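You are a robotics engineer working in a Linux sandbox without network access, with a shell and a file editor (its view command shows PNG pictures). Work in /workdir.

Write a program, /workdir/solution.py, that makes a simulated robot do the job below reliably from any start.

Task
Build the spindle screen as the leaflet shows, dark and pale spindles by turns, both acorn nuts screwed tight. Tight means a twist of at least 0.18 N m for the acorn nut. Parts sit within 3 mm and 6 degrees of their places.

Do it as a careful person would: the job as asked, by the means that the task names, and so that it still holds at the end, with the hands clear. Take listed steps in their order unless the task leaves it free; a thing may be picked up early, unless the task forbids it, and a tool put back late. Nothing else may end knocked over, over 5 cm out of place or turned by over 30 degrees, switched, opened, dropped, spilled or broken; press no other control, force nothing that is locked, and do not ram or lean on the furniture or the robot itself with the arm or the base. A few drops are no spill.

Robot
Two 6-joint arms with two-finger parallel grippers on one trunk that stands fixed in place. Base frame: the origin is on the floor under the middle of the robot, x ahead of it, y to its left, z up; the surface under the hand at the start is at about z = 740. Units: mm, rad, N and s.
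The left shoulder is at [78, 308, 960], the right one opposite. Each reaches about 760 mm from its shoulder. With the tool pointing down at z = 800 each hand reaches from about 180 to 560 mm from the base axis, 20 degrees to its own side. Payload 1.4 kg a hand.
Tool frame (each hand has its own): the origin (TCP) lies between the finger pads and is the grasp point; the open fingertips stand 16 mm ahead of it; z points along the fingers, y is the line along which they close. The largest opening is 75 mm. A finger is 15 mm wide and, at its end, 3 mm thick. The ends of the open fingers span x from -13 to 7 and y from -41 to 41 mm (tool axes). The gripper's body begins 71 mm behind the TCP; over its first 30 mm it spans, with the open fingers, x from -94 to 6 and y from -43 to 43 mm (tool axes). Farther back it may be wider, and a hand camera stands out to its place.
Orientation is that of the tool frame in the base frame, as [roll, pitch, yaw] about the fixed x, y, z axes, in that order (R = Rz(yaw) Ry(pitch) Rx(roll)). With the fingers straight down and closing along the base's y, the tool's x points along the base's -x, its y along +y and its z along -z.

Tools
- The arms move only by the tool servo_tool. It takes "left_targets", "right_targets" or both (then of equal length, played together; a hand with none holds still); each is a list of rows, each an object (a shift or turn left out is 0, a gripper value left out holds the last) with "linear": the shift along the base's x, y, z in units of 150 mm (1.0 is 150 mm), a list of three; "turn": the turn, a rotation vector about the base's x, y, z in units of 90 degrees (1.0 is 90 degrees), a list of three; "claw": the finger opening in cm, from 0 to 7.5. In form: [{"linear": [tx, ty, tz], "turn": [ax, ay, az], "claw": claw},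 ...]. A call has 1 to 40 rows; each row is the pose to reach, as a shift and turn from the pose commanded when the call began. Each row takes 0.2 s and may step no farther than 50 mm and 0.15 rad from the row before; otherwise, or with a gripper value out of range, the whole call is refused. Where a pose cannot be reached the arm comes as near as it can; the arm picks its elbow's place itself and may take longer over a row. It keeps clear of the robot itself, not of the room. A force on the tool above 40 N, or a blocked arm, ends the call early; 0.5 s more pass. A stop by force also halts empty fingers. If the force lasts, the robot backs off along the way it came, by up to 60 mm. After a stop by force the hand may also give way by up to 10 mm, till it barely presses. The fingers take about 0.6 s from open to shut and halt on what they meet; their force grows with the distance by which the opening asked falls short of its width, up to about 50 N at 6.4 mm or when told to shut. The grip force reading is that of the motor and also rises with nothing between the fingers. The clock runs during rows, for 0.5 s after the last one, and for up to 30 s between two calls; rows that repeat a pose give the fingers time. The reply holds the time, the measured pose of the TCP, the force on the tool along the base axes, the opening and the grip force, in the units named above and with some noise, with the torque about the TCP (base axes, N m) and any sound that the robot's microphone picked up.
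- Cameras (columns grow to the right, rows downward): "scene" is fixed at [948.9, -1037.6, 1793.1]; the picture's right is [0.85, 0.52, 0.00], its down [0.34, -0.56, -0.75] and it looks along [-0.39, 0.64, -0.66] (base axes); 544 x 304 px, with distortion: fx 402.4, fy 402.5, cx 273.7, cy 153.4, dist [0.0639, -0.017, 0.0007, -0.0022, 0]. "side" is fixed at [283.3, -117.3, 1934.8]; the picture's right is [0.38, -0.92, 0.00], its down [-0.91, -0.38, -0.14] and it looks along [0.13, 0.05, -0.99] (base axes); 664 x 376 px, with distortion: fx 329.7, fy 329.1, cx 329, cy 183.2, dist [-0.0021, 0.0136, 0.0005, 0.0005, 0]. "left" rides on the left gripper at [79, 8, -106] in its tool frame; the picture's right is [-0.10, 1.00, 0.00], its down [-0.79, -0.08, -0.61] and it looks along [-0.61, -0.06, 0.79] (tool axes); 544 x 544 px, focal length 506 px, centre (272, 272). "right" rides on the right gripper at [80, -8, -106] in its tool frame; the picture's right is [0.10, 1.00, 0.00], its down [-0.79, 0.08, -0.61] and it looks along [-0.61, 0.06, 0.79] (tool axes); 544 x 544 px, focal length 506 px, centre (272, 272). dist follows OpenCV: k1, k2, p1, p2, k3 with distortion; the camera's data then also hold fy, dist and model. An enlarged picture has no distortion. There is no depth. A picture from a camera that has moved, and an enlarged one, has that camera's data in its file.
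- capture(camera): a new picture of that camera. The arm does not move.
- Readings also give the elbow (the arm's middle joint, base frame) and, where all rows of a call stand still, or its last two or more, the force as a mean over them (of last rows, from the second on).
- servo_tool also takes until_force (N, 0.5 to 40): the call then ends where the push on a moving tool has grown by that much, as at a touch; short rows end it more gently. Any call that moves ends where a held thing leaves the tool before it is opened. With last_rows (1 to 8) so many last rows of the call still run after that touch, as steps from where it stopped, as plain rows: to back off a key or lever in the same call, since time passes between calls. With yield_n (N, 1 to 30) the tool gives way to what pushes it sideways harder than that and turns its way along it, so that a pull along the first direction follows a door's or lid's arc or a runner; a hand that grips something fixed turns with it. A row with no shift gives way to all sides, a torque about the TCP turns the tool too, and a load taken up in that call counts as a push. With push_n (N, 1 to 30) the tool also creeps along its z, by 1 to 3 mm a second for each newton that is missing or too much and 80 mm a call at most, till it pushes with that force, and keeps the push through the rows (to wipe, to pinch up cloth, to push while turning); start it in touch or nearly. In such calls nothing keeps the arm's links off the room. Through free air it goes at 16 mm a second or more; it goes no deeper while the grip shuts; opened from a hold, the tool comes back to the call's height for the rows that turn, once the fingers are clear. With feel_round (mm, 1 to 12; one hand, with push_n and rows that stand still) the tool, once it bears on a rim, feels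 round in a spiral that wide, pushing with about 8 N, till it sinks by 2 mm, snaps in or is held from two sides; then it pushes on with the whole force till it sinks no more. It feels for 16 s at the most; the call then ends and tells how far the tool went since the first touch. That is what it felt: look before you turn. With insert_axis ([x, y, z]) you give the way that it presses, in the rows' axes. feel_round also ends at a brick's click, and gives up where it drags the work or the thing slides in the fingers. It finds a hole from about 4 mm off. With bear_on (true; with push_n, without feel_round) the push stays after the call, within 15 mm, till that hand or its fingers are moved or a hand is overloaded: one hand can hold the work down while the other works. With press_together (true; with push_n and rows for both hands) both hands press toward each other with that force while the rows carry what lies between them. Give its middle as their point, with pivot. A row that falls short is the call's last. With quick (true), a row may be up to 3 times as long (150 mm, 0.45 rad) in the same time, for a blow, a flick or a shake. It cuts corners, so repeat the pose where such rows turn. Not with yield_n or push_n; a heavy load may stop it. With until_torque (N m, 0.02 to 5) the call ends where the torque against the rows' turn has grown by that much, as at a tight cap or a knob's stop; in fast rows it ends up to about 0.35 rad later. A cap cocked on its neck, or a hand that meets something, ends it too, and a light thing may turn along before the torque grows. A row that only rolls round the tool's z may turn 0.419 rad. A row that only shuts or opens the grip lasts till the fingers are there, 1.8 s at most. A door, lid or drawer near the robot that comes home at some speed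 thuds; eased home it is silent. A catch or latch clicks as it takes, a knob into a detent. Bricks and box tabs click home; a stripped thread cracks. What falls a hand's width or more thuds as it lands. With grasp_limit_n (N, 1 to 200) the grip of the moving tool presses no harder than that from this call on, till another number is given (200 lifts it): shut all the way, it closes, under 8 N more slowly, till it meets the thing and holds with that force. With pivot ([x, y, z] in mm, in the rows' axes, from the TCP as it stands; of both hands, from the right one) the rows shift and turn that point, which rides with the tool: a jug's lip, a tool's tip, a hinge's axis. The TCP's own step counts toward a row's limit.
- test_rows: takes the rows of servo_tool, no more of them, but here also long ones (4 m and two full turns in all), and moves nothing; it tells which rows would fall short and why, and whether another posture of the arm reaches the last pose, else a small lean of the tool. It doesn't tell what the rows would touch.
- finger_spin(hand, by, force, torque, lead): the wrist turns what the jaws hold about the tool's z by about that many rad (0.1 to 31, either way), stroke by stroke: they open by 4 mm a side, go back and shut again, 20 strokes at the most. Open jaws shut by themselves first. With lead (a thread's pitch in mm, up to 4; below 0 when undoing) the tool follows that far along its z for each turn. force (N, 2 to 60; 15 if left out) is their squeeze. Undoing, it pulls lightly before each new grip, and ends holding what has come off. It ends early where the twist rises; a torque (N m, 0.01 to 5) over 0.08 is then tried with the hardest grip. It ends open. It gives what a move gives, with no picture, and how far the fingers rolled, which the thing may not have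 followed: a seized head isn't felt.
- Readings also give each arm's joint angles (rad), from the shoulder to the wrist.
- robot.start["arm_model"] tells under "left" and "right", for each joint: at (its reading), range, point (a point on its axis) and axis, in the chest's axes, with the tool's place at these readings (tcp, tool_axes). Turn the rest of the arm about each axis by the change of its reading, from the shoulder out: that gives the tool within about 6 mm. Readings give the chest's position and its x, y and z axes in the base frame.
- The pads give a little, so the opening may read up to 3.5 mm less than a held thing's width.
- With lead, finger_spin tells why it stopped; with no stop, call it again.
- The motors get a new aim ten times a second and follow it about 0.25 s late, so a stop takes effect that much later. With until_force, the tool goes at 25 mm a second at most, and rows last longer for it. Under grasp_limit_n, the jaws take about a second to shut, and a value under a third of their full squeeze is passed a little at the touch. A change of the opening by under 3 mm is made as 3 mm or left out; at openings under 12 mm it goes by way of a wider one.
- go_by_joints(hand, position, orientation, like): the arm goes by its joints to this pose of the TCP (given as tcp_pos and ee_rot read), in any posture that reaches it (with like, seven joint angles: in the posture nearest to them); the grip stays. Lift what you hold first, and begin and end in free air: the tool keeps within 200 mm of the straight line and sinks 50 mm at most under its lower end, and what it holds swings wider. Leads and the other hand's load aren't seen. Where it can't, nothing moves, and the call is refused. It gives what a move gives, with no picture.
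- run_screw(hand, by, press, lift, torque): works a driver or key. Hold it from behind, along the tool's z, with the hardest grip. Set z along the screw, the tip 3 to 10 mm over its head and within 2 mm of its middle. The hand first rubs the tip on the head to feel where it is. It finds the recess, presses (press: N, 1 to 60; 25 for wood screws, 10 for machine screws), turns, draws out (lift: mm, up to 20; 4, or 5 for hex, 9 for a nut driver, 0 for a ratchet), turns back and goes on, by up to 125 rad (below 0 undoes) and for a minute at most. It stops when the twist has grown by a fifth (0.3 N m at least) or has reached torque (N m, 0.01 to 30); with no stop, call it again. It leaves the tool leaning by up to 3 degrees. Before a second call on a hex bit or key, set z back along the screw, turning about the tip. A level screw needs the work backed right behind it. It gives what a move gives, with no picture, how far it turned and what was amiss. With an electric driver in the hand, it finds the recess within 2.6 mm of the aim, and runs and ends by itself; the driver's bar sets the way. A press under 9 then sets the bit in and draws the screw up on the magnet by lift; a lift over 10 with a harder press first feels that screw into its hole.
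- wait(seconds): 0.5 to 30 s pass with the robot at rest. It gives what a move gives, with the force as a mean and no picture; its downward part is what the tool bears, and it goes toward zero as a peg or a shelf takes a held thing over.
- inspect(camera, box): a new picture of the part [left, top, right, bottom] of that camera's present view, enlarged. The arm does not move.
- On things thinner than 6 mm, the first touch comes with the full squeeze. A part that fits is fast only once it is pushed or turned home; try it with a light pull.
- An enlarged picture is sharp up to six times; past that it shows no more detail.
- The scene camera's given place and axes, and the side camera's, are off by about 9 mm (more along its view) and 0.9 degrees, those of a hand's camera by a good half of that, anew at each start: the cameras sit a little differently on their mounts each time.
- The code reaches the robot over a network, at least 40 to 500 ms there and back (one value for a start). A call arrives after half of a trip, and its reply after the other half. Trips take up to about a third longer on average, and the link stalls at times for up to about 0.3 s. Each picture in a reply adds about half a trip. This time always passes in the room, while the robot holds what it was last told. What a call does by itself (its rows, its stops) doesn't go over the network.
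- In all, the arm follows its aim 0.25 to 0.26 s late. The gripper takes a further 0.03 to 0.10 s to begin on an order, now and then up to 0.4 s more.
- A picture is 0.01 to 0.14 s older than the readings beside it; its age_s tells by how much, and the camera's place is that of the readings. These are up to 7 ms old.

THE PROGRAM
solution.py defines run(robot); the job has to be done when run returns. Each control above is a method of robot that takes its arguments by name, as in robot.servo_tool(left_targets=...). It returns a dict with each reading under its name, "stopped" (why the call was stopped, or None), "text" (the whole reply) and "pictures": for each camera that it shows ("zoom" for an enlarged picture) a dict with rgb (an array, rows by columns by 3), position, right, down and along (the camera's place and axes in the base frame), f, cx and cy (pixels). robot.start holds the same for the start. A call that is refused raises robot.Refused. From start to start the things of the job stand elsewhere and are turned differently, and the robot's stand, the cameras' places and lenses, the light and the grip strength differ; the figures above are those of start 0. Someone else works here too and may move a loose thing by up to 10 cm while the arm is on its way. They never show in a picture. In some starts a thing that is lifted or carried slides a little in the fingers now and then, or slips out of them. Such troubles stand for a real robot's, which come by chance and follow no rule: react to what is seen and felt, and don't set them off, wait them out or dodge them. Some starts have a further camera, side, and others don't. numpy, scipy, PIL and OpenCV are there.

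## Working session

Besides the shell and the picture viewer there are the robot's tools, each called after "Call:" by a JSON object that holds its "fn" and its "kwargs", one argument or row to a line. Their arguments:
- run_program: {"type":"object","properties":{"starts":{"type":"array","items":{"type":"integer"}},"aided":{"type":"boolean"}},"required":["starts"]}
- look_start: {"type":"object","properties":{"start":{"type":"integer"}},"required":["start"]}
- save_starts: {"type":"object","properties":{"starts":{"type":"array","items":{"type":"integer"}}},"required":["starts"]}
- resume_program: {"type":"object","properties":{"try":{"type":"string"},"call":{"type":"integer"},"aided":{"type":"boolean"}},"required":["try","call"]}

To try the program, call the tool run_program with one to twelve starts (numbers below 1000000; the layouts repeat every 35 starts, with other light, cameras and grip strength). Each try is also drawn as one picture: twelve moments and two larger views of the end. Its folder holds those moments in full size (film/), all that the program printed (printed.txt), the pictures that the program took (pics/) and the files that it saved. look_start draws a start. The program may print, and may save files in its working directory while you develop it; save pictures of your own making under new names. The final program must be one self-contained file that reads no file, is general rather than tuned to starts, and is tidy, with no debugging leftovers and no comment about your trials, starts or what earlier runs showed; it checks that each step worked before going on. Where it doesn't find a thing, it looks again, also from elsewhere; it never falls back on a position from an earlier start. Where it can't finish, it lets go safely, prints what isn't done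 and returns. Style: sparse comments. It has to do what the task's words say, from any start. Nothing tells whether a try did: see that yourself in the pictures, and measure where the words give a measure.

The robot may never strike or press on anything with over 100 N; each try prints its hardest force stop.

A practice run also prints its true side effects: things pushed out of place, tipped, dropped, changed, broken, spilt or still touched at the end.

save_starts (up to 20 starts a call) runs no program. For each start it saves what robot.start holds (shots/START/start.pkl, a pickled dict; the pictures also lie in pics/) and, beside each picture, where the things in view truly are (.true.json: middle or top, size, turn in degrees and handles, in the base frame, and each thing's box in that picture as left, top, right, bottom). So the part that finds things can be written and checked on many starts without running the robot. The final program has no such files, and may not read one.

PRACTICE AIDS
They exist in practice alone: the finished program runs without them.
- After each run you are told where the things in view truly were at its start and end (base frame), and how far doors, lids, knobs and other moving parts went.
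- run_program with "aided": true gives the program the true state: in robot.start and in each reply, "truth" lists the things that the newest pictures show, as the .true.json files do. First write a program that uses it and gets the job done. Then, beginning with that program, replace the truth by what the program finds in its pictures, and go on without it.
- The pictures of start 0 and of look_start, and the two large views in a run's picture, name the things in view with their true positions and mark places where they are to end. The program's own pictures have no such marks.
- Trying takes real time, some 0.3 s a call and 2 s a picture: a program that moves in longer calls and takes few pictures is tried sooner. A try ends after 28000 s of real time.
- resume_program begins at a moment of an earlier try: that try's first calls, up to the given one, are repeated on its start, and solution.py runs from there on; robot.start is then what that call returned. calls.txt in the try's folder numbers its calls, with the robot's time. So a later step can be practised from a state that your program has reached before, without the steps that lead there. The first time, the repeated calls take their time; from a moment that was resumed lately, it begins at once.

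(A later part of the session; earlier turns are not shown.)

```bash
cd /workdir; cat > /tmp/a.py <<'E'
import pickle, numpy as np, cv2
from PIL import Image
for cam in ['scene','side']:
  for part in range(3):
    ims=[]
    for i in range(part*12,min(35,part*12+12)):
        s=pickle.load(open(f'shots/{i}/start.pkl','rb'))
        im=s['pictures'][cam]['rgb']
        print(i,cam,im.shape,s['pictures'][cam]['position'],s['pictures'][cam]['f'])
        im=cv2.resize(im,(640,360)).copy()
        cv2.putText(im,str(i),(5,25),0,0.8,(255,255,0),2)
        ims.append(im)
    while len(ims)<12: ims.append(np.zeros_like(ims[0]))
    Image.fromarray(np.vstack([np.hstack(ims[k*3:k*3+3]) for k in range(4)])).save(f'/tmp/{cam}{part}.png')
E
python3 /tmp/a.py
```

```text
0 scene (304, 544, 3) [  948.9 -1037.6  1793.1] 402.4
1 scene (304, 544, 3) [-115.4 -949.7 2279.4] 402.4
2 scene (304, 544, 3) [ 291.5  607.4 1695.2] 303.7
3 scene (304, 544, 3) [-192.7  734.5 1909.1] 402.4
4 scene (304, 544, 3) [   3.   824.5 1415.5] 402.4
5 scene (304, 544, 3) [  154.6 -1450.   1837.3] 402.4
6 scene (304, 544, 3) [ 670.3 -725.2 1538.7] 332.0
7 scene (304, 544, 3) [ 268.9 -667.3 1561.9] 286.1
8 scene (304, 544, 3) [ 348.3  656.6 1635.1] 294.9
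9 scene (304, 544, 3) [ -173.  -1146.   2056.4] 402.4
10 scene (304, 544, 3) [ 699.3 -793.6 1604.4] 272.2
11 scene (304, 544, 3) [ 859.2  292.9 1709.6] 284.1
12 scene (304, 544, 3) [ 362.1 -645.7 1715.7] 240.3
13 scene (304, 544, 3) [ 538.6 -831.3 1598.6] 284.3
14 scene (304, 544, 3) [ 577.8 -816.8 1488.6] 306.6
15 scene (304, 544, 3) [ 760.6 -678.  1586.2] 356.8
16 scene (304, 544, 3) [  24.2  678.8 2022.7] 381.0
17 scene (304, 544, 3) [-120.4  698.4 2010.1] 380.7
18 scene (304, 544, 3) [ 283.3 -622.3 1667.6] 287.5
19 scene (304, 544, 3) [ 505.3 -651.8 1650.1] 265.7
20 scene (304, 544, 3) [ 863.7 -766.2 1425.7] 342.9
21 scene (304, 544, 3) [ 824.3 -614.  1585. ] 290.1
22 scene (304, 544, 3) [ 420.5 -773.4 1724.1] 264.4
23 scene (304, 544, 3) [ 888.8  794.  2033.1] 319.3
24 scene (304, 544, 3) [ 259.6  618.1 1730.2] 243.3
25 scene (304, 544, 3) [ 848.6 -743.  1503.2] 307.0
26 scene (304, 544, 3) [ 639.6 -589.6 1591.3] 318.7
27 scene (304, 544, 3) [-448.1  824.1 1672.7] 402.4
28 scene (304, 544, 3) [ 185.   457.4 1710.6] 315.1
29 scene (304, 544, 3) [ 624.6 -823.3 1520.2] 309.9
30 scene (304, 544, 3) [ 936.5 -734.8 1439.4] 357.1
31 scene (304, 544, 3) [-177.5  818.3 2316.1] 402.4
32 scene (304, 544, 3) [ 905.9  252.2 1654.2] 280.5
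33 scene (304, 544, 3) [ -35.5 -504.  2041.9] 349.1
34 scene (304, 544, 3) [ 229.  -648.7 1681.8] 252.6
0 side (376, 664, 3) [ 283.3 -117.3 1934.8] 329.7
1 side (376, 664, 3) [ 521.  -331.8 2240.2] 491.7
2 side (376, 664, 3) [ 326.5 -126.6 1891.2] 288.2
3 side (376, 664, 3) [ 295.8   34.2 1893.2] 343.4
4 side (376, 664, 3) [ 589.8  -67.5 1853.1] 416.7
5 side (376, 664, 3) [ 311.7  204.  1891.9] 355.5
6 side (376, 664, 3) [ 128.1  170.4 2206.5] 451.9
7 side (376, 664, 3) [ 282.1  226.3 1880.7] 475.7
8 side (376, 664, 3) [ 285.3   64.3 1885.1] 464.1
9 side (376, 664, 3) [2.6310e+02 3.0000e-01 1.8759e+03] 469.2
10 side (376, 664, 3) [ 181.9   93.5 1887. ] 496.3
11 side (376, 664, 3) [  71.4   69.5 2201. ] 513.5
12 side (376, 664, 3) [ 168.4   -3.3 1879.2] 513.5
13 side (376, 664, 3) [ 307.1 -247.8 1908.3] 265.1
14 side (376, 664, 3) [ 151.4  551.6 1726.5] 390.2
15 side (376, 664, 3) [  74.8  126.2 1869.3] 473.5
16 side (376, 664, 3) [ 731.    47.5 1887.1] 478.8
17 side (376, 664, 3) [  71.    73.8 1869. ] 473.9
18 side (376, 664, 3) [ 268.9  345.1 1837.1] 397.9
19 side (376, 664, 3) [  17.3  324.2 2190.2] 513.5
20 side (376, 664, 3) [ 216.2  -58.2 1876.9] 478.5
21 side (376, 664, 3) [  51.1 -168.9 2207.8] 513.5
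22 side (376, 664, 3) [ 142.8 -241.6 1896.9] 346.0
23 side (376, 664, 3) [  36.6  -99.9 2216.7] 446.6
24 side (376, 664, 3) [  61.7  302.7 2200.5] 513.5
25 side (376, 664, 3) [  75.   -94.2 1822.4] 480.2
26 side (376, 664, 3) [ -37.2  251.  1853.6] 496.8
27 side (376, 664, 3) [ 275.4  161.9 1937.3] 381.7
28 side (376, 664, 3) [ 264.2 -183.7 1890.6] 408.6
29 side (376, 664, 3) [ 290.1  282.8 1856.9] 305.9
30 side (376, 664, 3) [ 223.9   16.  1881.7] 480.2
31 side (376, 664, 3) [ 195.5  201.8 1846. ] 398.3
32 side (376, 664, 3) [ 177.2 -928.8 1259. ] 513.5
33 side (376, 664, 3) [ 772.9  291.9 1863.3] 378.9
34 side (376, 664, 3) [ 498.3 -360.7 2223.5] 420.3
```

View /tmp/scene0.png

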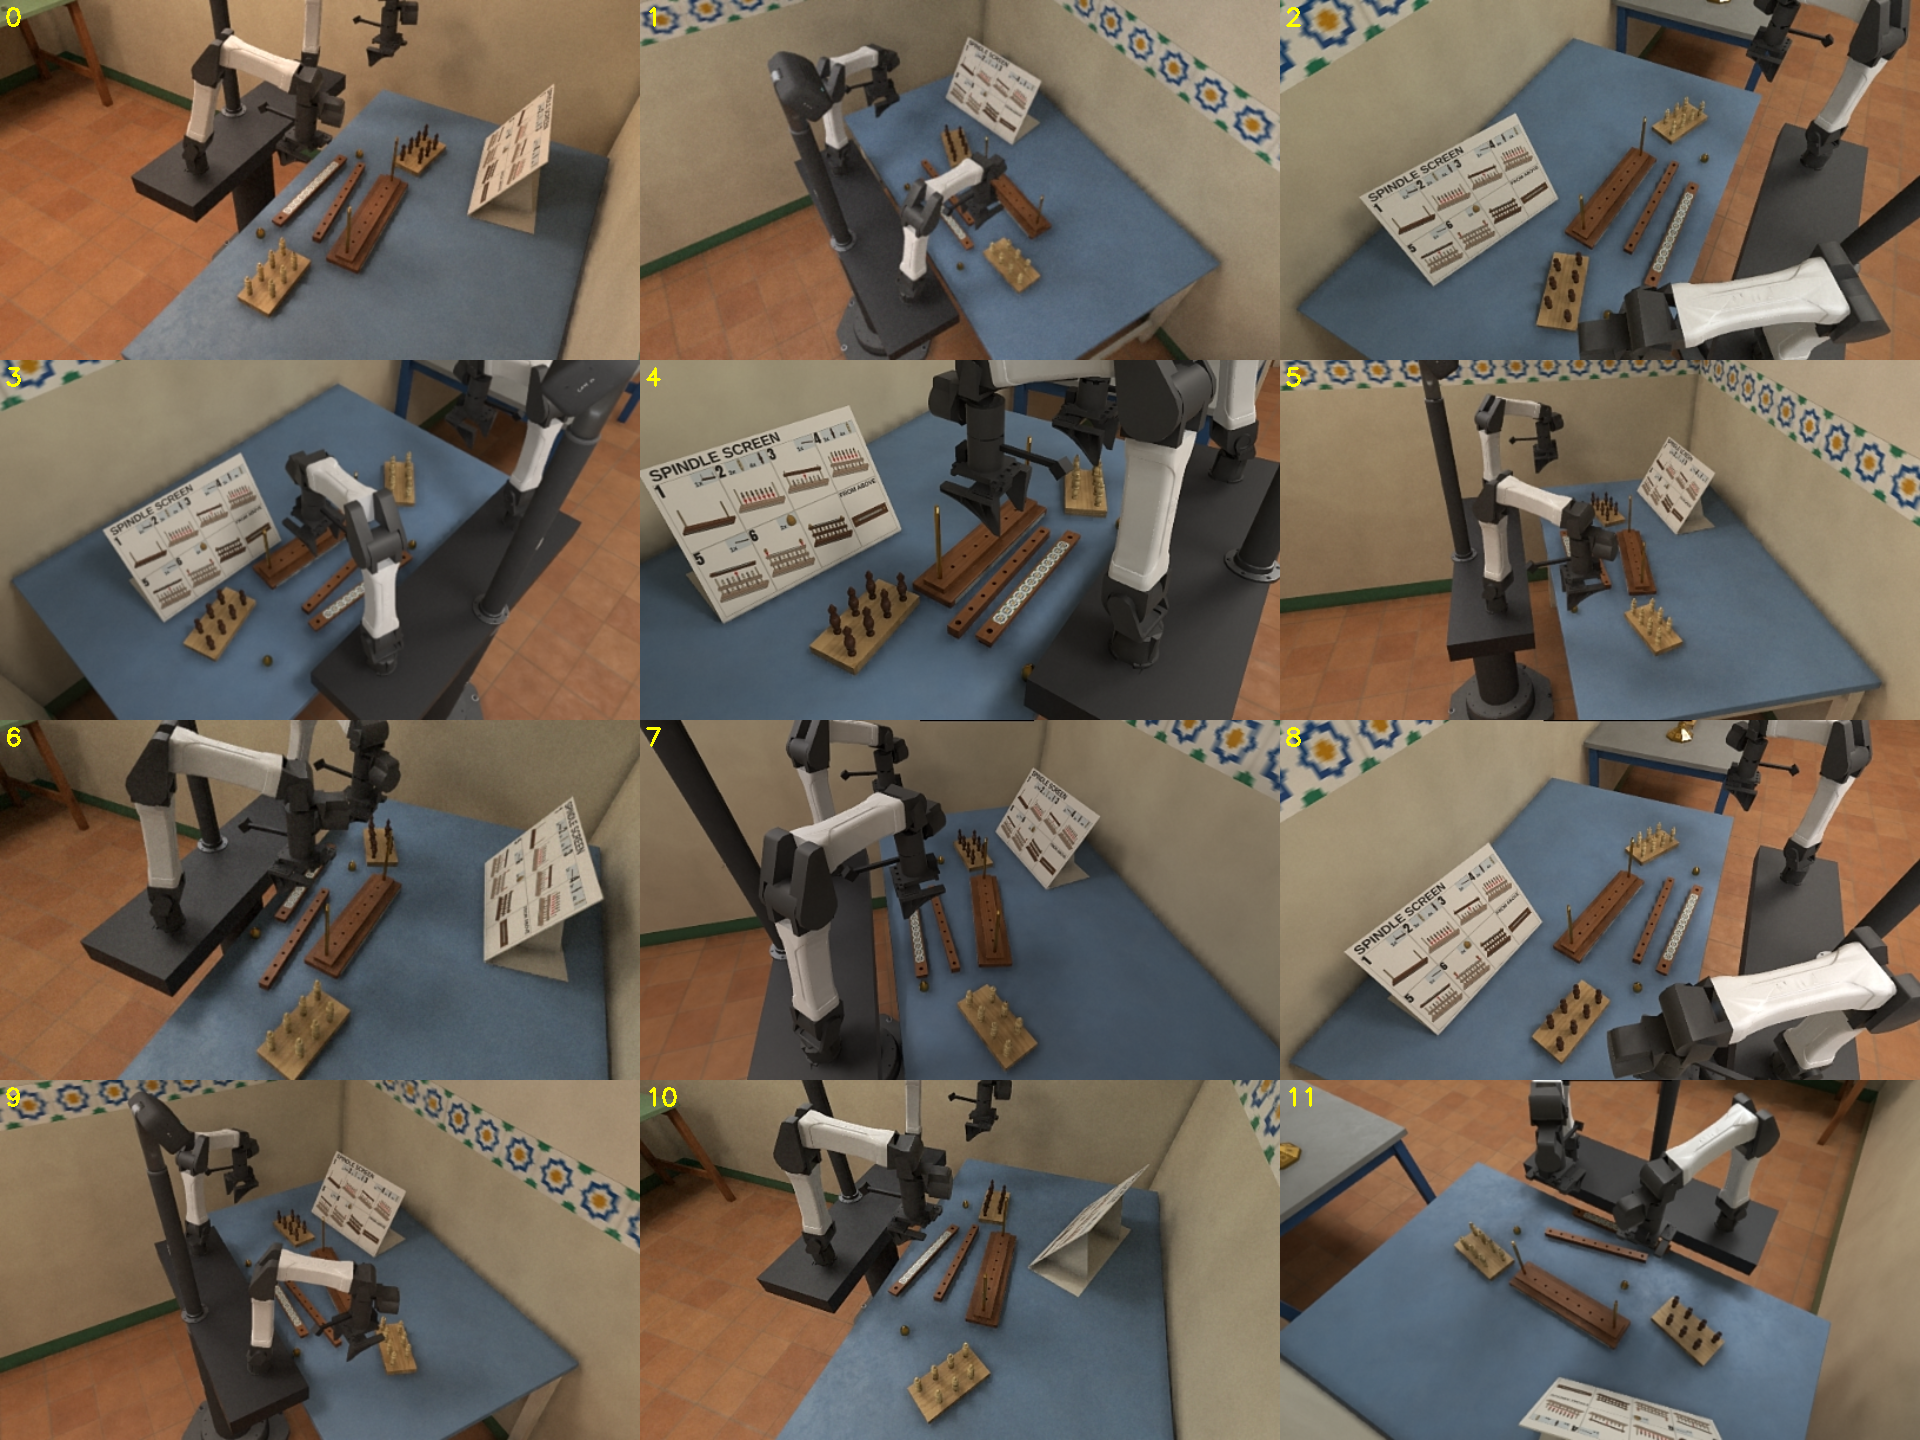

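View /tmp/side1.png

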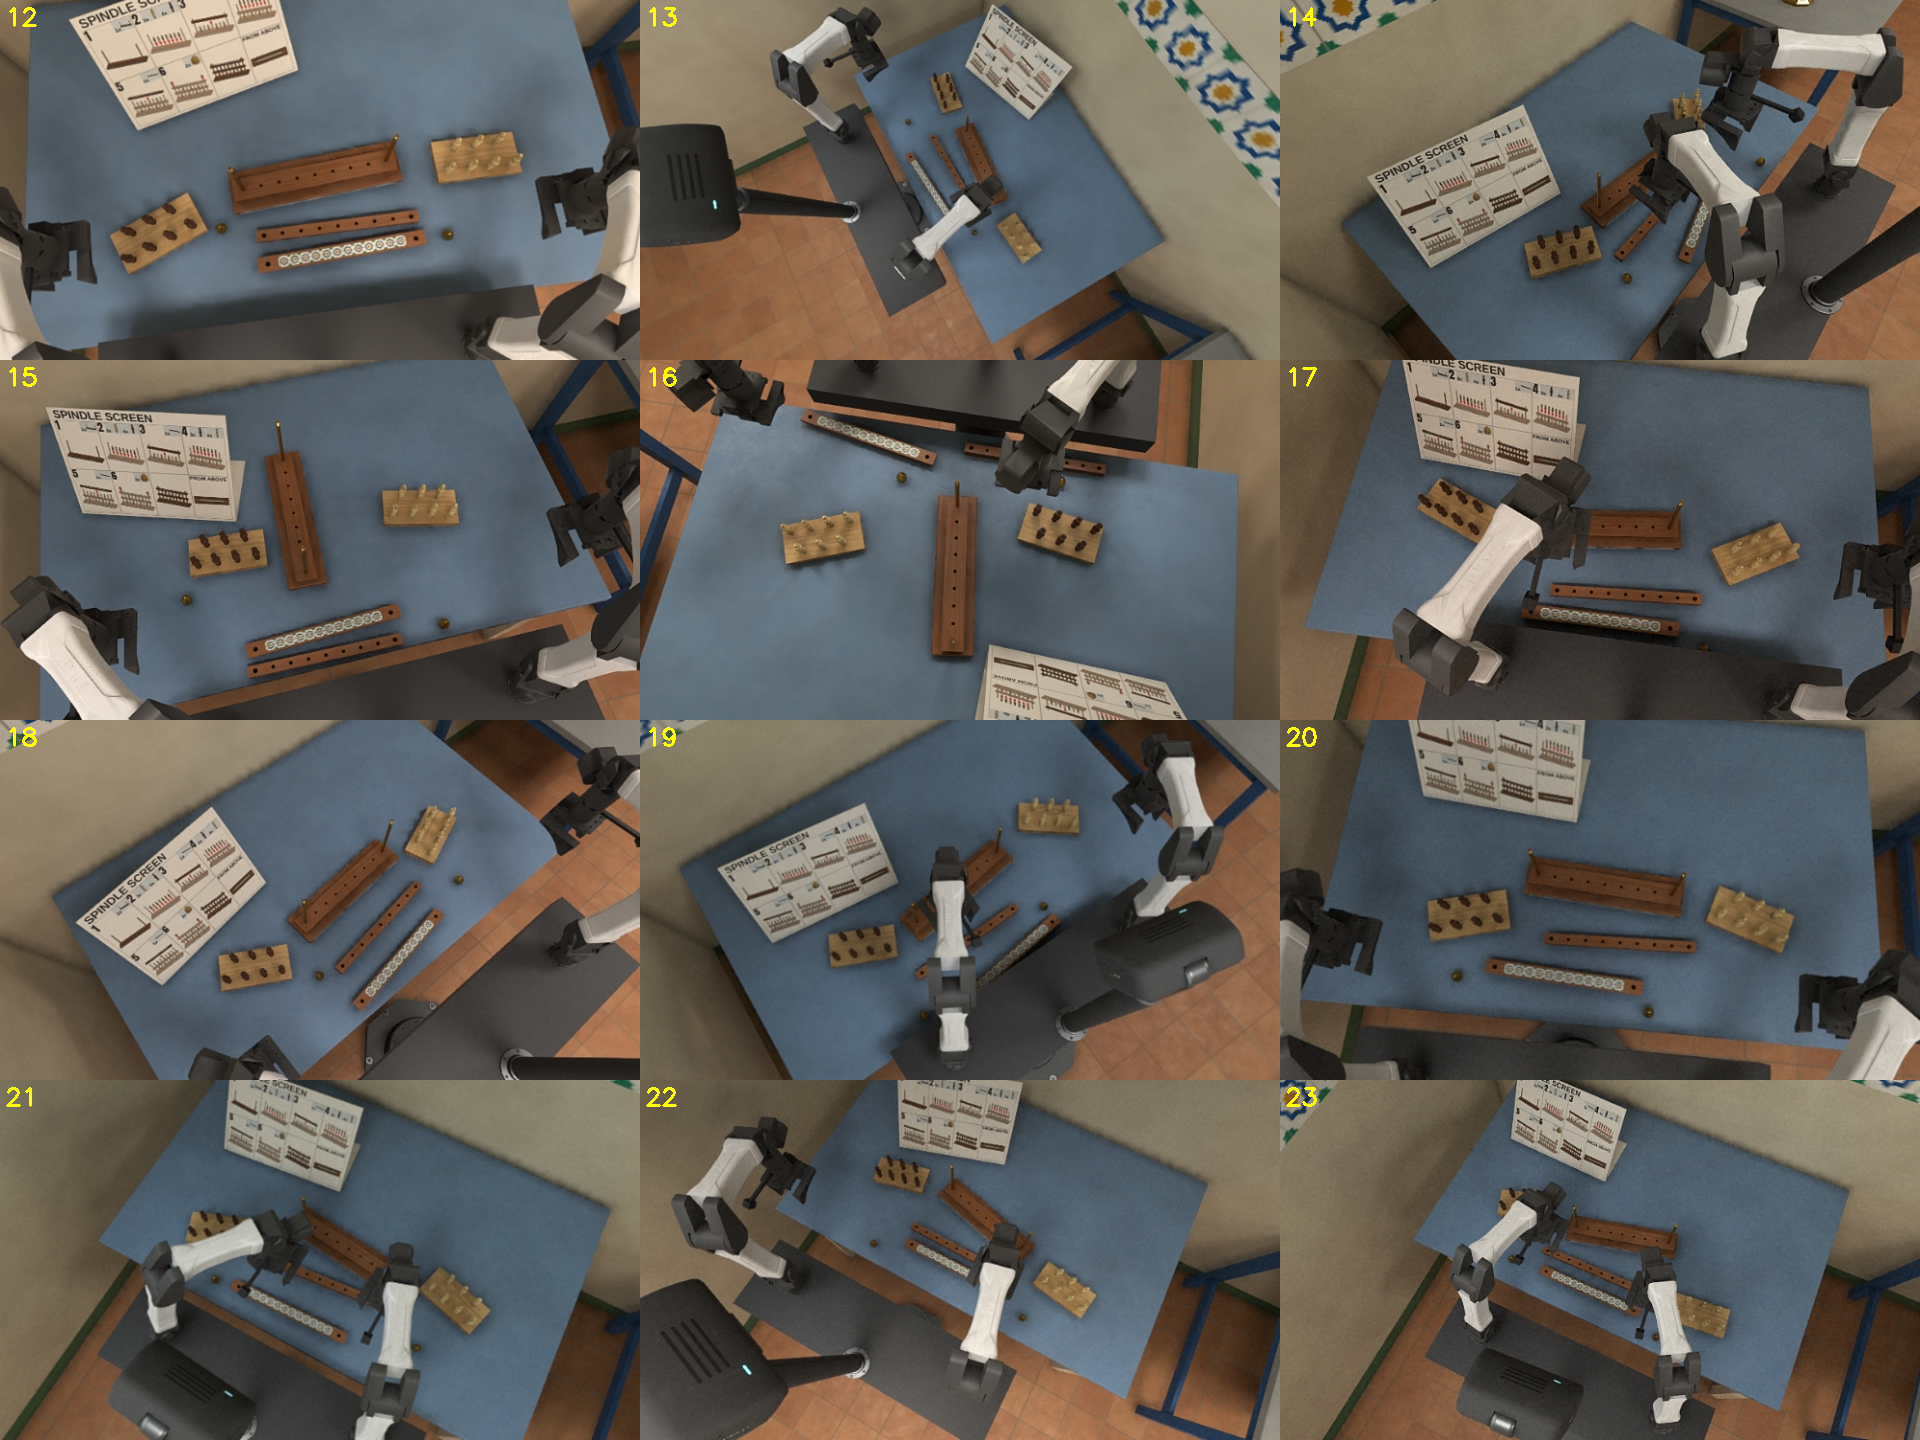

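```bash
cd /workdir; cat > solution.py <<'E'
from PIL import Image
def run(robot):
    def z(cam, box, name):
        r = robot.inspect(camera=cam, box=box)
        p = r['pictures']['zoom']
        print(name, {k:(v if k!='rgb' else v.shape) for k,v in p.items()})
        Image.fromarray(p['rgb']).save(name+'.png')
        return r
    r=z('scene',[0,35,230,225],'leaf')
    print(r['text'], r.keys())
    print(r.get('truth'))
    z('scene',[0,55,120,150],'leaf1')
    z('scene',[95,35,215,130],'leaf2')
    z('scene',[20,130,140,225],'leaf3')
    z('scene',[110,90,230,185],'leaf4')
    z('scene',[140,160,240,270],'rack')
    z('scene',[220,110,300,220],'rod')
    z('scene',[350,70,410,140],'pale')
    print(robot.start['truth'])
E
```

```text
(no output)
```

Call:
{"fn": "run_program", "kwargs": {
  "starts": [4],
  "aided": true
}}

```text
start 4: the program ran to its end; ended at 4 s after 8 calls; force stops 0; side effects: none; picture: runs/003_start4/film.png
truly, at the start (base frame, mm): screen plinth middle [444.0, 98.0, 843.0], turned -91.0 degrees; bobbin spindle middle [294.0, -179.0, 789.0], turned -64.0 degrees; ball spindle middle [470.0, 443.0, 789.0], turned -85.0 degrees; bobbin spindle middle [315.0, -224.0, 789.0], turned -64.0 degrees; ball spindle middle [465.0, 492.0, 789.0], turned -85.0 degrees; ball spindle middle [474.0, 393.0, 789.0], turned -85.0 degrees; bobbin spindle middle [337.0, -269.0, 789.0], turned -64.0 degrees; ball spindle middle [479.0, 343.0, 789.0], turned -85.0 degrees; bobbin spindle middle [359.0, -314.0, 789.0], turned -64.0 degrees; ball spindle middle [522.0, 472.0, 789.0], turned -85.0 degrees; ball spindle middle [527.0, 423.0, 789.0], turned -85.0 degrees; bobbin spindle middle [376.0, -223.0, 789.0], turned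 -64.0 degrees; ball spindle middle [531.0, 373.0, 789.0], turned -85.0 degrees; bobbin spindle middle [397.0, -268.0, 789.0], turned -64.0 degrees; pierced rail middle [355.0, 165.0, 751.0], turned -90.0 degrees; inlaid rail middle [294.0, 149.0, 751.0], turned -90.0 degrees
truly, at the end (base frame, mm): screen plinth middle [444.0, 98.0, 843.0], turned -91.0 degrees; bobbin spindle middle [294.0, -179.0, 789.0], turned -64.0 degrees; ball spindle middle [470.0, 443.0, 789.0], turned -85.0 degrees; bobbin spindle middle [315.0, -224.0, 789.0], turned -64.0 degrees; ball spindle middle [465.0, 492.0, 789.0], turned -85.0 degrees; ball spindle middle [474.0, 393.0, 789.0], turned -85.0 degrees; bobbin spindle middle [337.0, -269.0, 789.0], turned -64.0 degrees; ball spindle middle [479.0, 343.0, 789.0], turned -85.0 degrees; bobbin spindle middle [359.0, -314.0, 789.0], turned -64.0 degrees; ball spindle middle [522.0, 472.0, 789.0], turned -85.0 degrees; ball spindle middle [527.0, 423.0, 789.0], turned -85.0 degrees; bobbin spindle middle [376.0, -223.0, 789.0], turned -64.0 degrees; ball spindle middle [531.0, 373.0, 789.0], turned -85.0 degrees; bobbin spindle middle [397.0, -268.0, 789.0], turned -64.0 degrees; pierced rail middle [355.0, 165.0, 751.0], turned -90.0 degrees; inlaid rail middle [294.0, 149.0, 751.0], turned -90.0 degrees
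: array([-0.8266, -0.5628,  0.    ]), 'down': array([-0.3382,  0.4967, -0.7993]), 'along': array([ 0.4499, -0.6607, -0.6009]), 'f': 1772.7, 'cx': -194.5, 'cy': 365.8, 'age_s': 0.078, 'rgb': (307, 544, 3)}
[{'name': 'screen plinth', 'centre': [444.0, 98.0, 843.0], 'size': [400.0, 100.0, 207.0], 'yaw': -91.0, 'tilt': 0, 'foot_top_z': [740.0, 947.0]}, {'name': 'bobbin spindle', 'centre': [294.0, -179.0, 789.0], 'size': [16.0, 16.0, 78.0], 'yaw': -64.0, 'tilt': 0, 'foot_top_z': [750.0, 828.0]}, {'name': 'ball spindle', 'centre': [470.0, 443.0, 789.0], 'size': [17.0, 17.0, 78.0], 'yaw': -85.0, 'tilt': 0, 'foot_top_z': [750.0, 828.0]}, {'name': 'bobbin spindle', 'centre': [315.0, -224.0, 789.0], 'size': [16.0, 16.0, 78.0], 'yaw': -64.0, 'tilt': 0, 'foot_top_z': [750.0, 828.0]}, {'name': 'ball spindle', 'centre': [465.0, 492.0, 789.0], 'size': [17.0, 17.0, 78.0], 'yaw': -85.0, 'tilt': 0, 'foot_top_z': [750.0, 828.0]}, {'name': 'ball spindle', 'centre': [474.0, 393.0, 789.0], 'size': [17.0, 17.0, 78.0], 'yaw': -85.0, 'tilt': 0, 'foot_top_z': [750.0, 828.0]}, {'name': 'bobbin spindle', 'centre': [337.0, -269.0, 789.0], 'size': [16.0, 16.0, 78.0], 'yaw': -64.0, 'tilt': 0, 'foot_top_z': [750.0, 828.0]}, {'name': 'ball spindle', 'centre': [479.0, 343.0, 789.0], 'size': [17.0, 17.0, 78.0], 'yaw': -85.0, 'tilt': 0, 'foot_top_z': [750.0, 828.0]}, {'name': 'bobbin spindle', 'centre': [359.0, -314.0, 789.0], 'size': [16.0, 16.0, 78.0], 'yaw': -64.0, 'tilt': 0, 'foot_top_z': [750.0, 828.0]}, {'name': 'ball spindle', 'centre': [522.0, 472.0, 789.0], 'size': [17.0, 17.0, 78.0], 'yaw': -85.0, 'tilt': 0, 'foot_top_z': [750.0, 828.0]}, {'name': 'ball spindle', 'centre': [527.0, 423.0, 789.0], 'size': [17.0, 17.0, 78.0], 'yaw': -85.0, 'tilt': 0, 'foot_top_z': [750.0, 828.0]}, {'name': 'bobbin spindle',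 'centre': [376.0, -223.0, 789.0], 'size': [16.0, 16.0, 78.0], 'yaw': -64.0, 'tilt': 0, 'foot_top_z': [750.0, 828.0]}, {'name': 'ball spindle', 'centre': [531.0, 373.0, 789.0], 'size': [17.0, 17.0, 78.0], 'yaw': -85.0, 'tilt': 0, 'foot_top_z': [750.0, 828.0]}, {'name': 'bobbin spindle', 'centre': [397.0, -268.0, 789.0], 'size': [16.0, 16.0, 78.0], 'yaw': -64.0, 'tilt': 0, 'foot_top_z': [750.0, 828.0]}, {'name': 'pierced rail', 'centre': [355.0, 165.0, 751.0], 'size': [370.0, 26.0, 22.0], 'yaw': -90.0, 'tilt': 0, 'foot_top_z': [740.0, 762.0]}, {'name': 'inlaid rail', 'centre': [294.0, 149.0, 751.0], 'size': [380.0, 34.0, 22.0], 'yaw': -90.0, 'tilt': 0, 'foot_top_z': [740.0, 762.0]}]
```

```bash
cd /workdir; ls -R runs/003_start4; cat runs/003_start4/calls.txt; head -c 1200 runs/003_start4/printed.txt; cat > tools_mont.py <<'E'
import sys, numpy as np
from PIL import Image, ImageDraw
def mont(files,out,cols=3,w=None,crop=None):
    ims=[Image.open(f).convert('RGB') for f in files]
    if crop: ims=[i.crop(crop) for i in ims]
    if w: ims=[i.resize((w,int(i.height*w/i.width)),Image.LANCZOS) for i in ims]
    W=max(i.width for i in ims);H=max(i.height for i in ims)
    rows=(len(ims)+cols-1)//cols
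    M=Image.new('RGB',(W*cols,H*rows))
    d=ImageDraw.Draw(M)
    for k,i in enumerate(ims):
        M.paste(i,((k%cols)*W,(k//cols)*H)); d.text(((k%cols)*W+3,(k//cols)*H+3),files[k].split('/')[-1],fill=(255,255,0))
    M.save(out)
if __name__=='__main__':
    mont(sys.argv[4:],sys.argv[1],int(sys.argv[2]),int(sys.argv[3]) or None)
E
cd runs/003_start4; python3 ../../tools_mont.py /tmp/m.png 2 800 leaf1.png leaf2.png leaf3.png leaf4.png;  python3 ../../tools_mont.py /tmp/m2.png 3 0 rack.png rod.png pale.png
```

```text
runs/003_start4:
calls.txt
film
film.png
leaf.png
leaf1.png
leaf2.png
leaf3.png
leaf4.png
pale.png
pics
printed.txt
rack.png
rod.png
solution.py

runs/003_start4/film:
00_0s.png
01_0s.png
02_0s.png
03_0s.png
04_0s.png
05_0s.png
06_4s.png
07_4s.png
08_4s.png
09_4s.png
10_4s.png
11_4s.png

runs/003_start4/pics:
000_left.json
000_left.png
000_right.json
000_right.png
000_scene.json
000_scene.png
000_side.json
000_side.png
001_zoom.json
001_zoom.png
002_zoom.json
002_zoom.png
003_zoom.json
003_zoom.png
004_zoom.json
004_zoom.png
005_zoom.json
005_zoom.png
006_zoom.json
006_zoom.png
007_zoom.json
007_zoom.png
008_zoom.json
008_zoom.png
1 0.2 s inspect
2 0.7 s inspect
3 1.1 s inspect
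4 1.6 s inspect
5 2.1 s inspect
6 2.5 s inspect
7 3.0 s inspect
8 3.5 s inspect
leaf {'position': array([   3. ,  824.5, 1415.5]), 'right': array([-0.8266, -0.5628,  0.    ]), 'down': array([-0.3382,  0.4967, -0.7993]), 'along': array([ 0.4499, -0.6607, -0.6009]), 'f': 654.2, 'cx': 438.4, 'cy': 191.2, 'age_s': 0.064, 'rgb': (307, 544, 3)}
1.63 times; it has an f, cx and cy of its own dict_keys(['stopped', 'text', '1.63 times; it has an f, cx and cy of its own', 'truth', 'pictures'])
[{'name': 'screen plinth', 'centre': [444.0, 98.0, 843.0], 'size': [400.0, 100.0, 207.0], 'yaw': -91.0, 'tilt': 0, 'foot_top_z': [740.0, 947.0]}, {'name': 'bobbin spindle', 'centre': [294.0, -179.0, 789.0], 'size': [16.0, 16.0, 78.0], 'yaw': -64.0, 'tilt': 0, 'foot_top_z': [750.0, 828.0]}, {'name': 'ball spindle', 'centre': [470.0, 443.0, 789.0], 'size': [17.0, 17.0, 78.0], 'yaw': -85.0, 'tilt': 0, 'foot_top_z': [750.0, 828.0]}, {'name': 'bobbin spindle', 'centre': [315.0, -224.0, 789.0], 'size': [16.0, 16.0, 78.0], 'yaw': -64.0, 'tilt': 0, 'foot_top_z': [750.0, 828.0]}, {'name': 'ball spindle', 'centre': [465.0, 492.0, 789.0], 'size': [17.0, 17.0, 78.0], 'yaw': -85.0, 'tilt': 0, 'foot_top_z': [750.0, 828.0]}, {'name': 'ball spindle', 'centre': [474.0, 393.0, 789.0], 'size': [17.0,
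```

View /tmp/m.png

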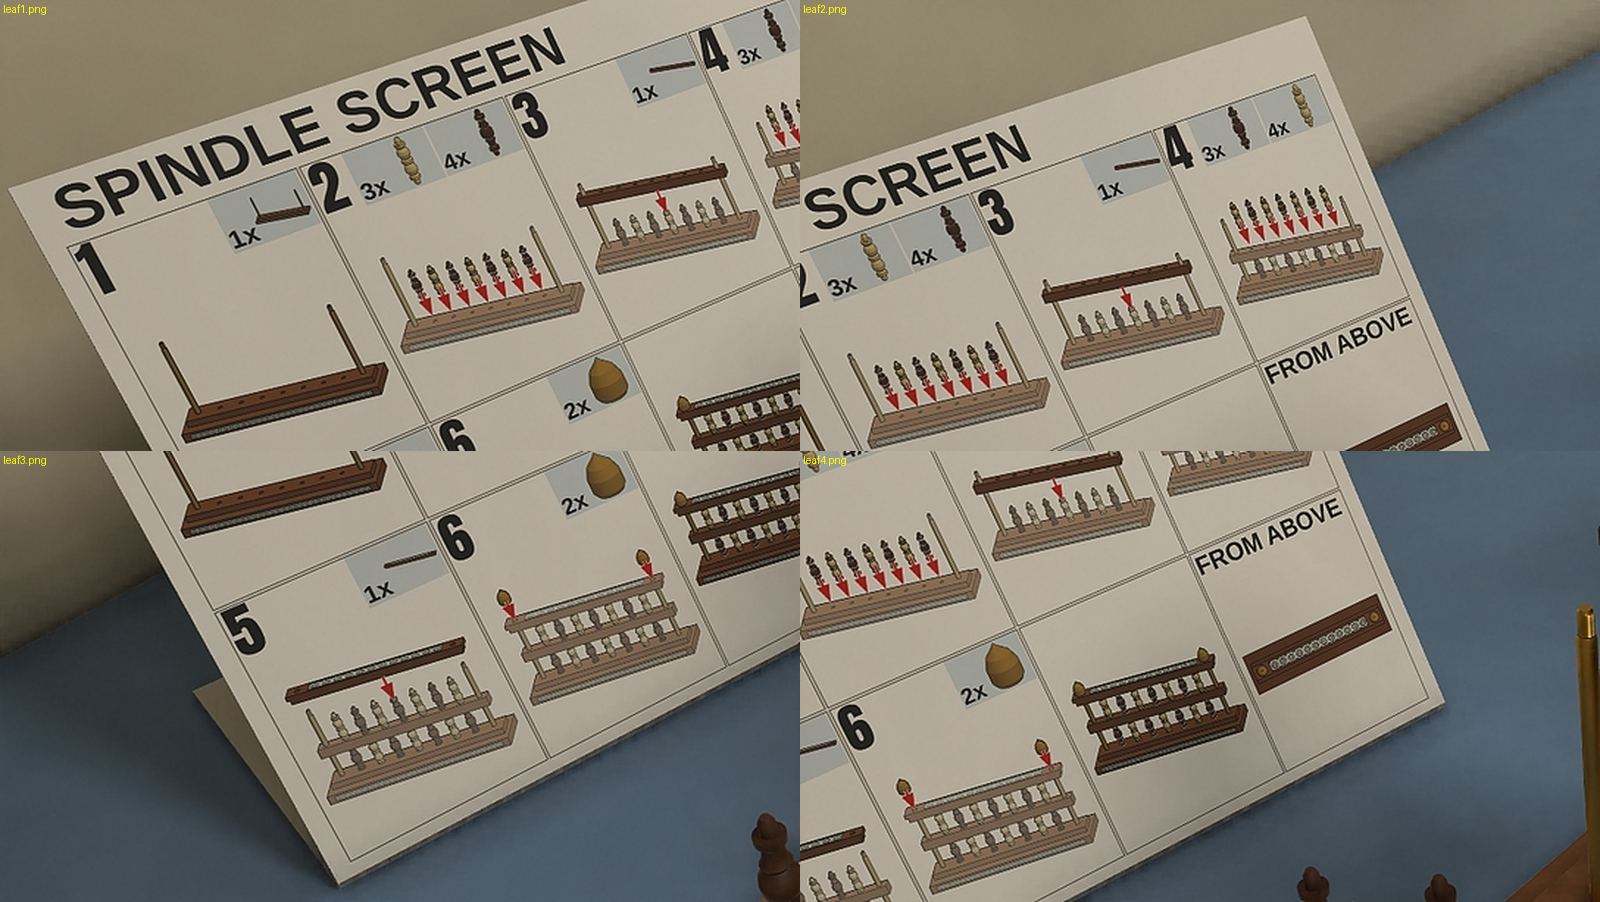

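View /tmp/m2.png

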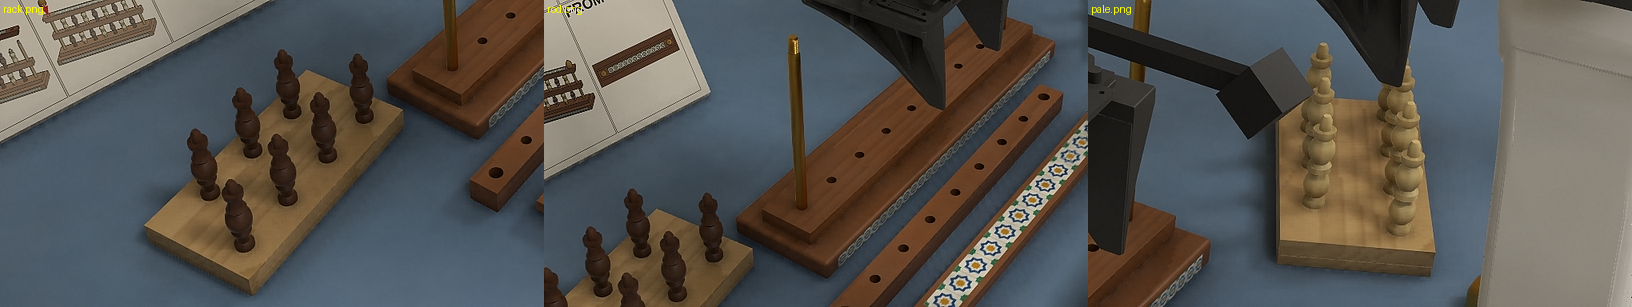

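```bash
cd /workdir
cat > solution.py <<'E'
import numpy as np, time, os, sys
from PIL import Image
from scipy.spatial.transform import Rotation as Ro
def run(robot):
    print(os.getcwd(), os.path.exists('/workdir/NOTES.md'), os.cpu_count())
    st=robot.start
    def mv(hand, d, turn=(0,0,0), n=None, hold=0, claw=None, **kw):
        d=np.array(d,float); turn=np.array(turn,float)
        n=n or int(max(1,np.ceil(np.linalg.norm(d)/25),np.ceil(np.linalg.norm(turn)/0.1)))
        rows=[dict(linear=list(d*min(k,n)/n/150),turn=list(turn*min(k,n)/n/(np.pi/2))) for k in range(1,n+1+hold)]
        if claw is not None:
            for r in rows: r['claw']=claw
        t=time.time()
        r=robot.servo_tool(**{hand+'_targets':rows},**kw)
        print(hand,d,turn,'t',r['time'],r[hand+'_tcp_pos'],r[hand+'_ee_rot'],r[hand+'_wrist_force'],r['stopped'],list(r['pictures']),round(time.time()-t,1))
        return r
    r=mv('right',(100,-100,-50))
    print(r['text'])
    r=mv('right',(0,0,0),hold=3)
    r=robot.wait(seconds=2); print(r['text'][:400])
    for ax in range(3):
        for s in [1]*5+[-1]*7:
            d=np.zeros(3); d[ax]=s*2
            r=mv('right',d)
    print(robot.test_rows(right_targets=[dict(linear=[2,0,0])])['text'])
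E
```

```text
(no output)
```

Call:
{"fn": "run_program", "kwargs": {
  "starts": [4]
}}

```text
start 4: the program ran to its end; ended at 42 s after 40 calls; force stops 0; side effects: none; picture: runs/004_start4/film.png
truly, at the start (base frame, mm): screen plinth middle [444.0, 98.0, 843.0], turned -91.0 degrees; bobbin spindle middle [294.0, -179.0, 789.0], turned -64.0 degrees; ball spindle middle [470.0, 443.0, 789.0], turned -85.0 degrees; bobbin spindle middle [315.0, -224.0, 789.0], turned -64.0 degrees; ball spindle middle [465.0, 492.0, 789.0], turned -85.0 degrees; ball spindle middle [474.0, 393.0, 789.0], turned -85.0 degrees; bobbin spindle middle [337.0, -269.0, 789.0], turned -64.0 degrees; ball spindle middle [479.0, 343.0, 789.0], turned -85.0 degrees; bobbin spindle middle [359.0, -314.0, 789.0], turned -64.0 degrees; ball spindle middle [522.0, 472.0, 789.0], turned -85.0 degrees; ball spindle middle [527.0, 423.0, 789.0], turned -85.0 degrees; bobbin spindle middle [376.0, -223.0, 789.0], turned -64.0 degrees; ball spindle middle [531.0, 373.0, 789.0], turned -85.0 degrees; bobbin spindle middle [397.0, -268.0, 789.0], turned -64.0 degrees; pierced rail middle [355.0, 165.0, 751.0], turned -90.0 degrees; inlaid rail middle [294.0, 149.0, 751.0], turned -90.0 degrees
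truly, at the end (base frame, mm): screen plinth middle [444.0, 98.0, 843.0], turned -91.0 degrees; bobbin spindle middle [294.0, -179.0, 789.0], turned -64.0 degrees; ball spindle middle [470.0, 443.0, 789.0], turned -85.0 degrees; bobbin spindle middle [315.0, -224.0, 789.0], turned -64.0 degrees; ball spindle middle [465.0, 492.0, 789.0], turned -85.0 degrees; ball spindle middle [474.0, 393.0, 789.0], turned -85.0 degrees; bobbin spindle middle [337.0, -269.0, 789.0], turned -64.0 degrees; ball spindle middle [479.0, 343.0, 789.0], turned -85.0 degrees; bobbin spindle middle [359.0, -314.0, 789.0], turned -64.0 degrees; ball spindle middle [522.0, 472.0, 789.0], turned -85.0 degrees; ball spindle middle [527.0, 423.0, 789.0], turned -85.0 degrees; bobbin spindle middle [376.0, -223.0, 789.0], turned -64.0 degrees; ball spindle middle [531.0, 373.0, 789.0], turned -85.0 degrees; bobbin spindle middle [397.0, -268.0, 789.0], turned -64.0 degrees; pierced rail middle [355.0, 165.0, 751.0], turned -90.0 degrees; inlaid rail middle [294.0, 149.0, 751.0], turned -90.0 degrees
 [364.1, -154.8, 917.5] [-3.134, 0.012, -3.122] [-5.0, -2.9, -0.4] None [] 0.5
right [0. 2. 0.] [0. 0. 0.] t 23.0 [364.8, -152.6, 917.0] [-3.136, 0.012, -3.122] [-5.2, -2.2, -1.3] None [] 0.5
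right [ 0. -2.  0.] [0. 0. 0.] t 24.0 [365.0, -153.7, 917.2] [-3.136, 0.013, -3.126] [0.6, 0.2, 0.6] None [] 0.7
right [ 0. -2.  0.] [0. 0. 0.] t 25.0 [363.5, -155.1, 915.8] [-3.135, 0.007, -3.127] [2.8, 1.5, 1.6] None [] 0.5
right [ 0. -2.  0.] [0. 0. 0.] t 26.0 [364.1, -156.5, 916.0] [-3.133, 0.007, -3.131] [4.8, 2.3, 0.9] None [] 0.5
right [ 0. -2.  0.] [0. 0. 0.] t 26.9 [364.3, -158.4, 916.1] [-3.133, 0.007, -3.136] [5.0, 2.9, 0.3] None [] 0.5
right [ 0. -2.  0.] [0. 0. 0.] t 27.9 [362.9, -161.0, 914.7] [-3.131, 0.004, -3.138] [3.5, 2.9, 1.1] None [] 0.5
right [ 0. -2.  0.] [0. 0. 0.] t 28.9 [363.8, -162.9, 915.6] [-3.133, 0.005, -3.138] [4.9, 2.6, 1.3] None [] 0.5
right [ 0. -2.  0.] [0. 0. 0.] t 29.9 [363.6, -164.5, 915.8] [-3.133, 0.004, -3.138] [3.6, 1.8, 0.6] None [] 0.7
right [0. 0. 2.] [0. 0. 0.] t 30.9 [363.6, -164.7, 916.1] [-3.133, 0.005, -3.138] [0.3, 0.4, -2.1] None [] 0.6
right [0. 0. 2.] [0. 0. 0.] t 31.8 [364.5, -164.2, 917.8] [-3.135, 0.01, -3.138] [0.5, -0.1, -2.4] None [] 0.5
right [0. 0. 2.] [0. 0. 0.] t 32.8 [365.1, -164.6, 919.8] [-3.135, 0.01, -3.138] [0.5, 0.8, -2.3] None [] 0.5
right [0. 0. 2.] [0. 0. 0.] t 33.8 [365.4, -164.4, 921.6] [-3.135, 0.012, -3.138] [-0.6, 0.8, -3.2] None [] 0.5
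right [0. 0. 2.] [0. 0. 0.] t 34.8 [365.6, -164.2, 924.2] [-3.136, 0.012, -3.138] [2.8, 1.8, -1.0] None [] 0.5
right [ 0.  0. -2.] [0. 0. 0.] t 35.7 [365.6, -164.6, 924.2] [-3.136, 0.012, -3.138] [3.2, 1.9, 0.0] None [] 0.7
right [ 0.  0. -2.] [0. 0. 0.] t 36.7 [363.6, -165.2, 922.4] [-3.133, 0.007, -3.136] [2.0, 1.6, 0.7] None [] 0.5
right [ 0.  0. -2.] [0. 0. 0.] t 37.6 [363.5, -165.0, 921.0] [-3.135, 0.007, -3.138] [2.0, 1.0, 0.8] None [] 0.5
right [ 0.  0. -2.] [0. 0. 0.] t 38.6 [364.4, -165.0, 919.6] [-3.135, 0.009, -3.138] [0.8, 0.9, 1.7] None [] 0.5
right [ 0.  0. -2.] [0. 0. 0.] t 39.6 [363.7, -164.6, 918.0] [-3.135, 0.009, -3.136] [0.7, -0.1, 1.1] None [] 0.5
right [ 0.  0. -2.] [0. 0. 0.] t 40.6 [363.8, -165.0, 916.1] [-3.134, 0.011, -3.138] [-0.6, 0.7, 2.6] None [] 0.5
right [ 0.  0. -2.] [0. 0. 0.] t 41.6 [364.4, -164.9, 914.6] [-3.134, 0.011, -3.138] [-0.6, -0.1, 1.2] None [] 0.9
right hand would fall short: row 1 (row 1: joint 4 at its end (1 is at the shoulder); short by 172.0 mm and 0.0 rad; no clear posture reaches the last pose from here)
```

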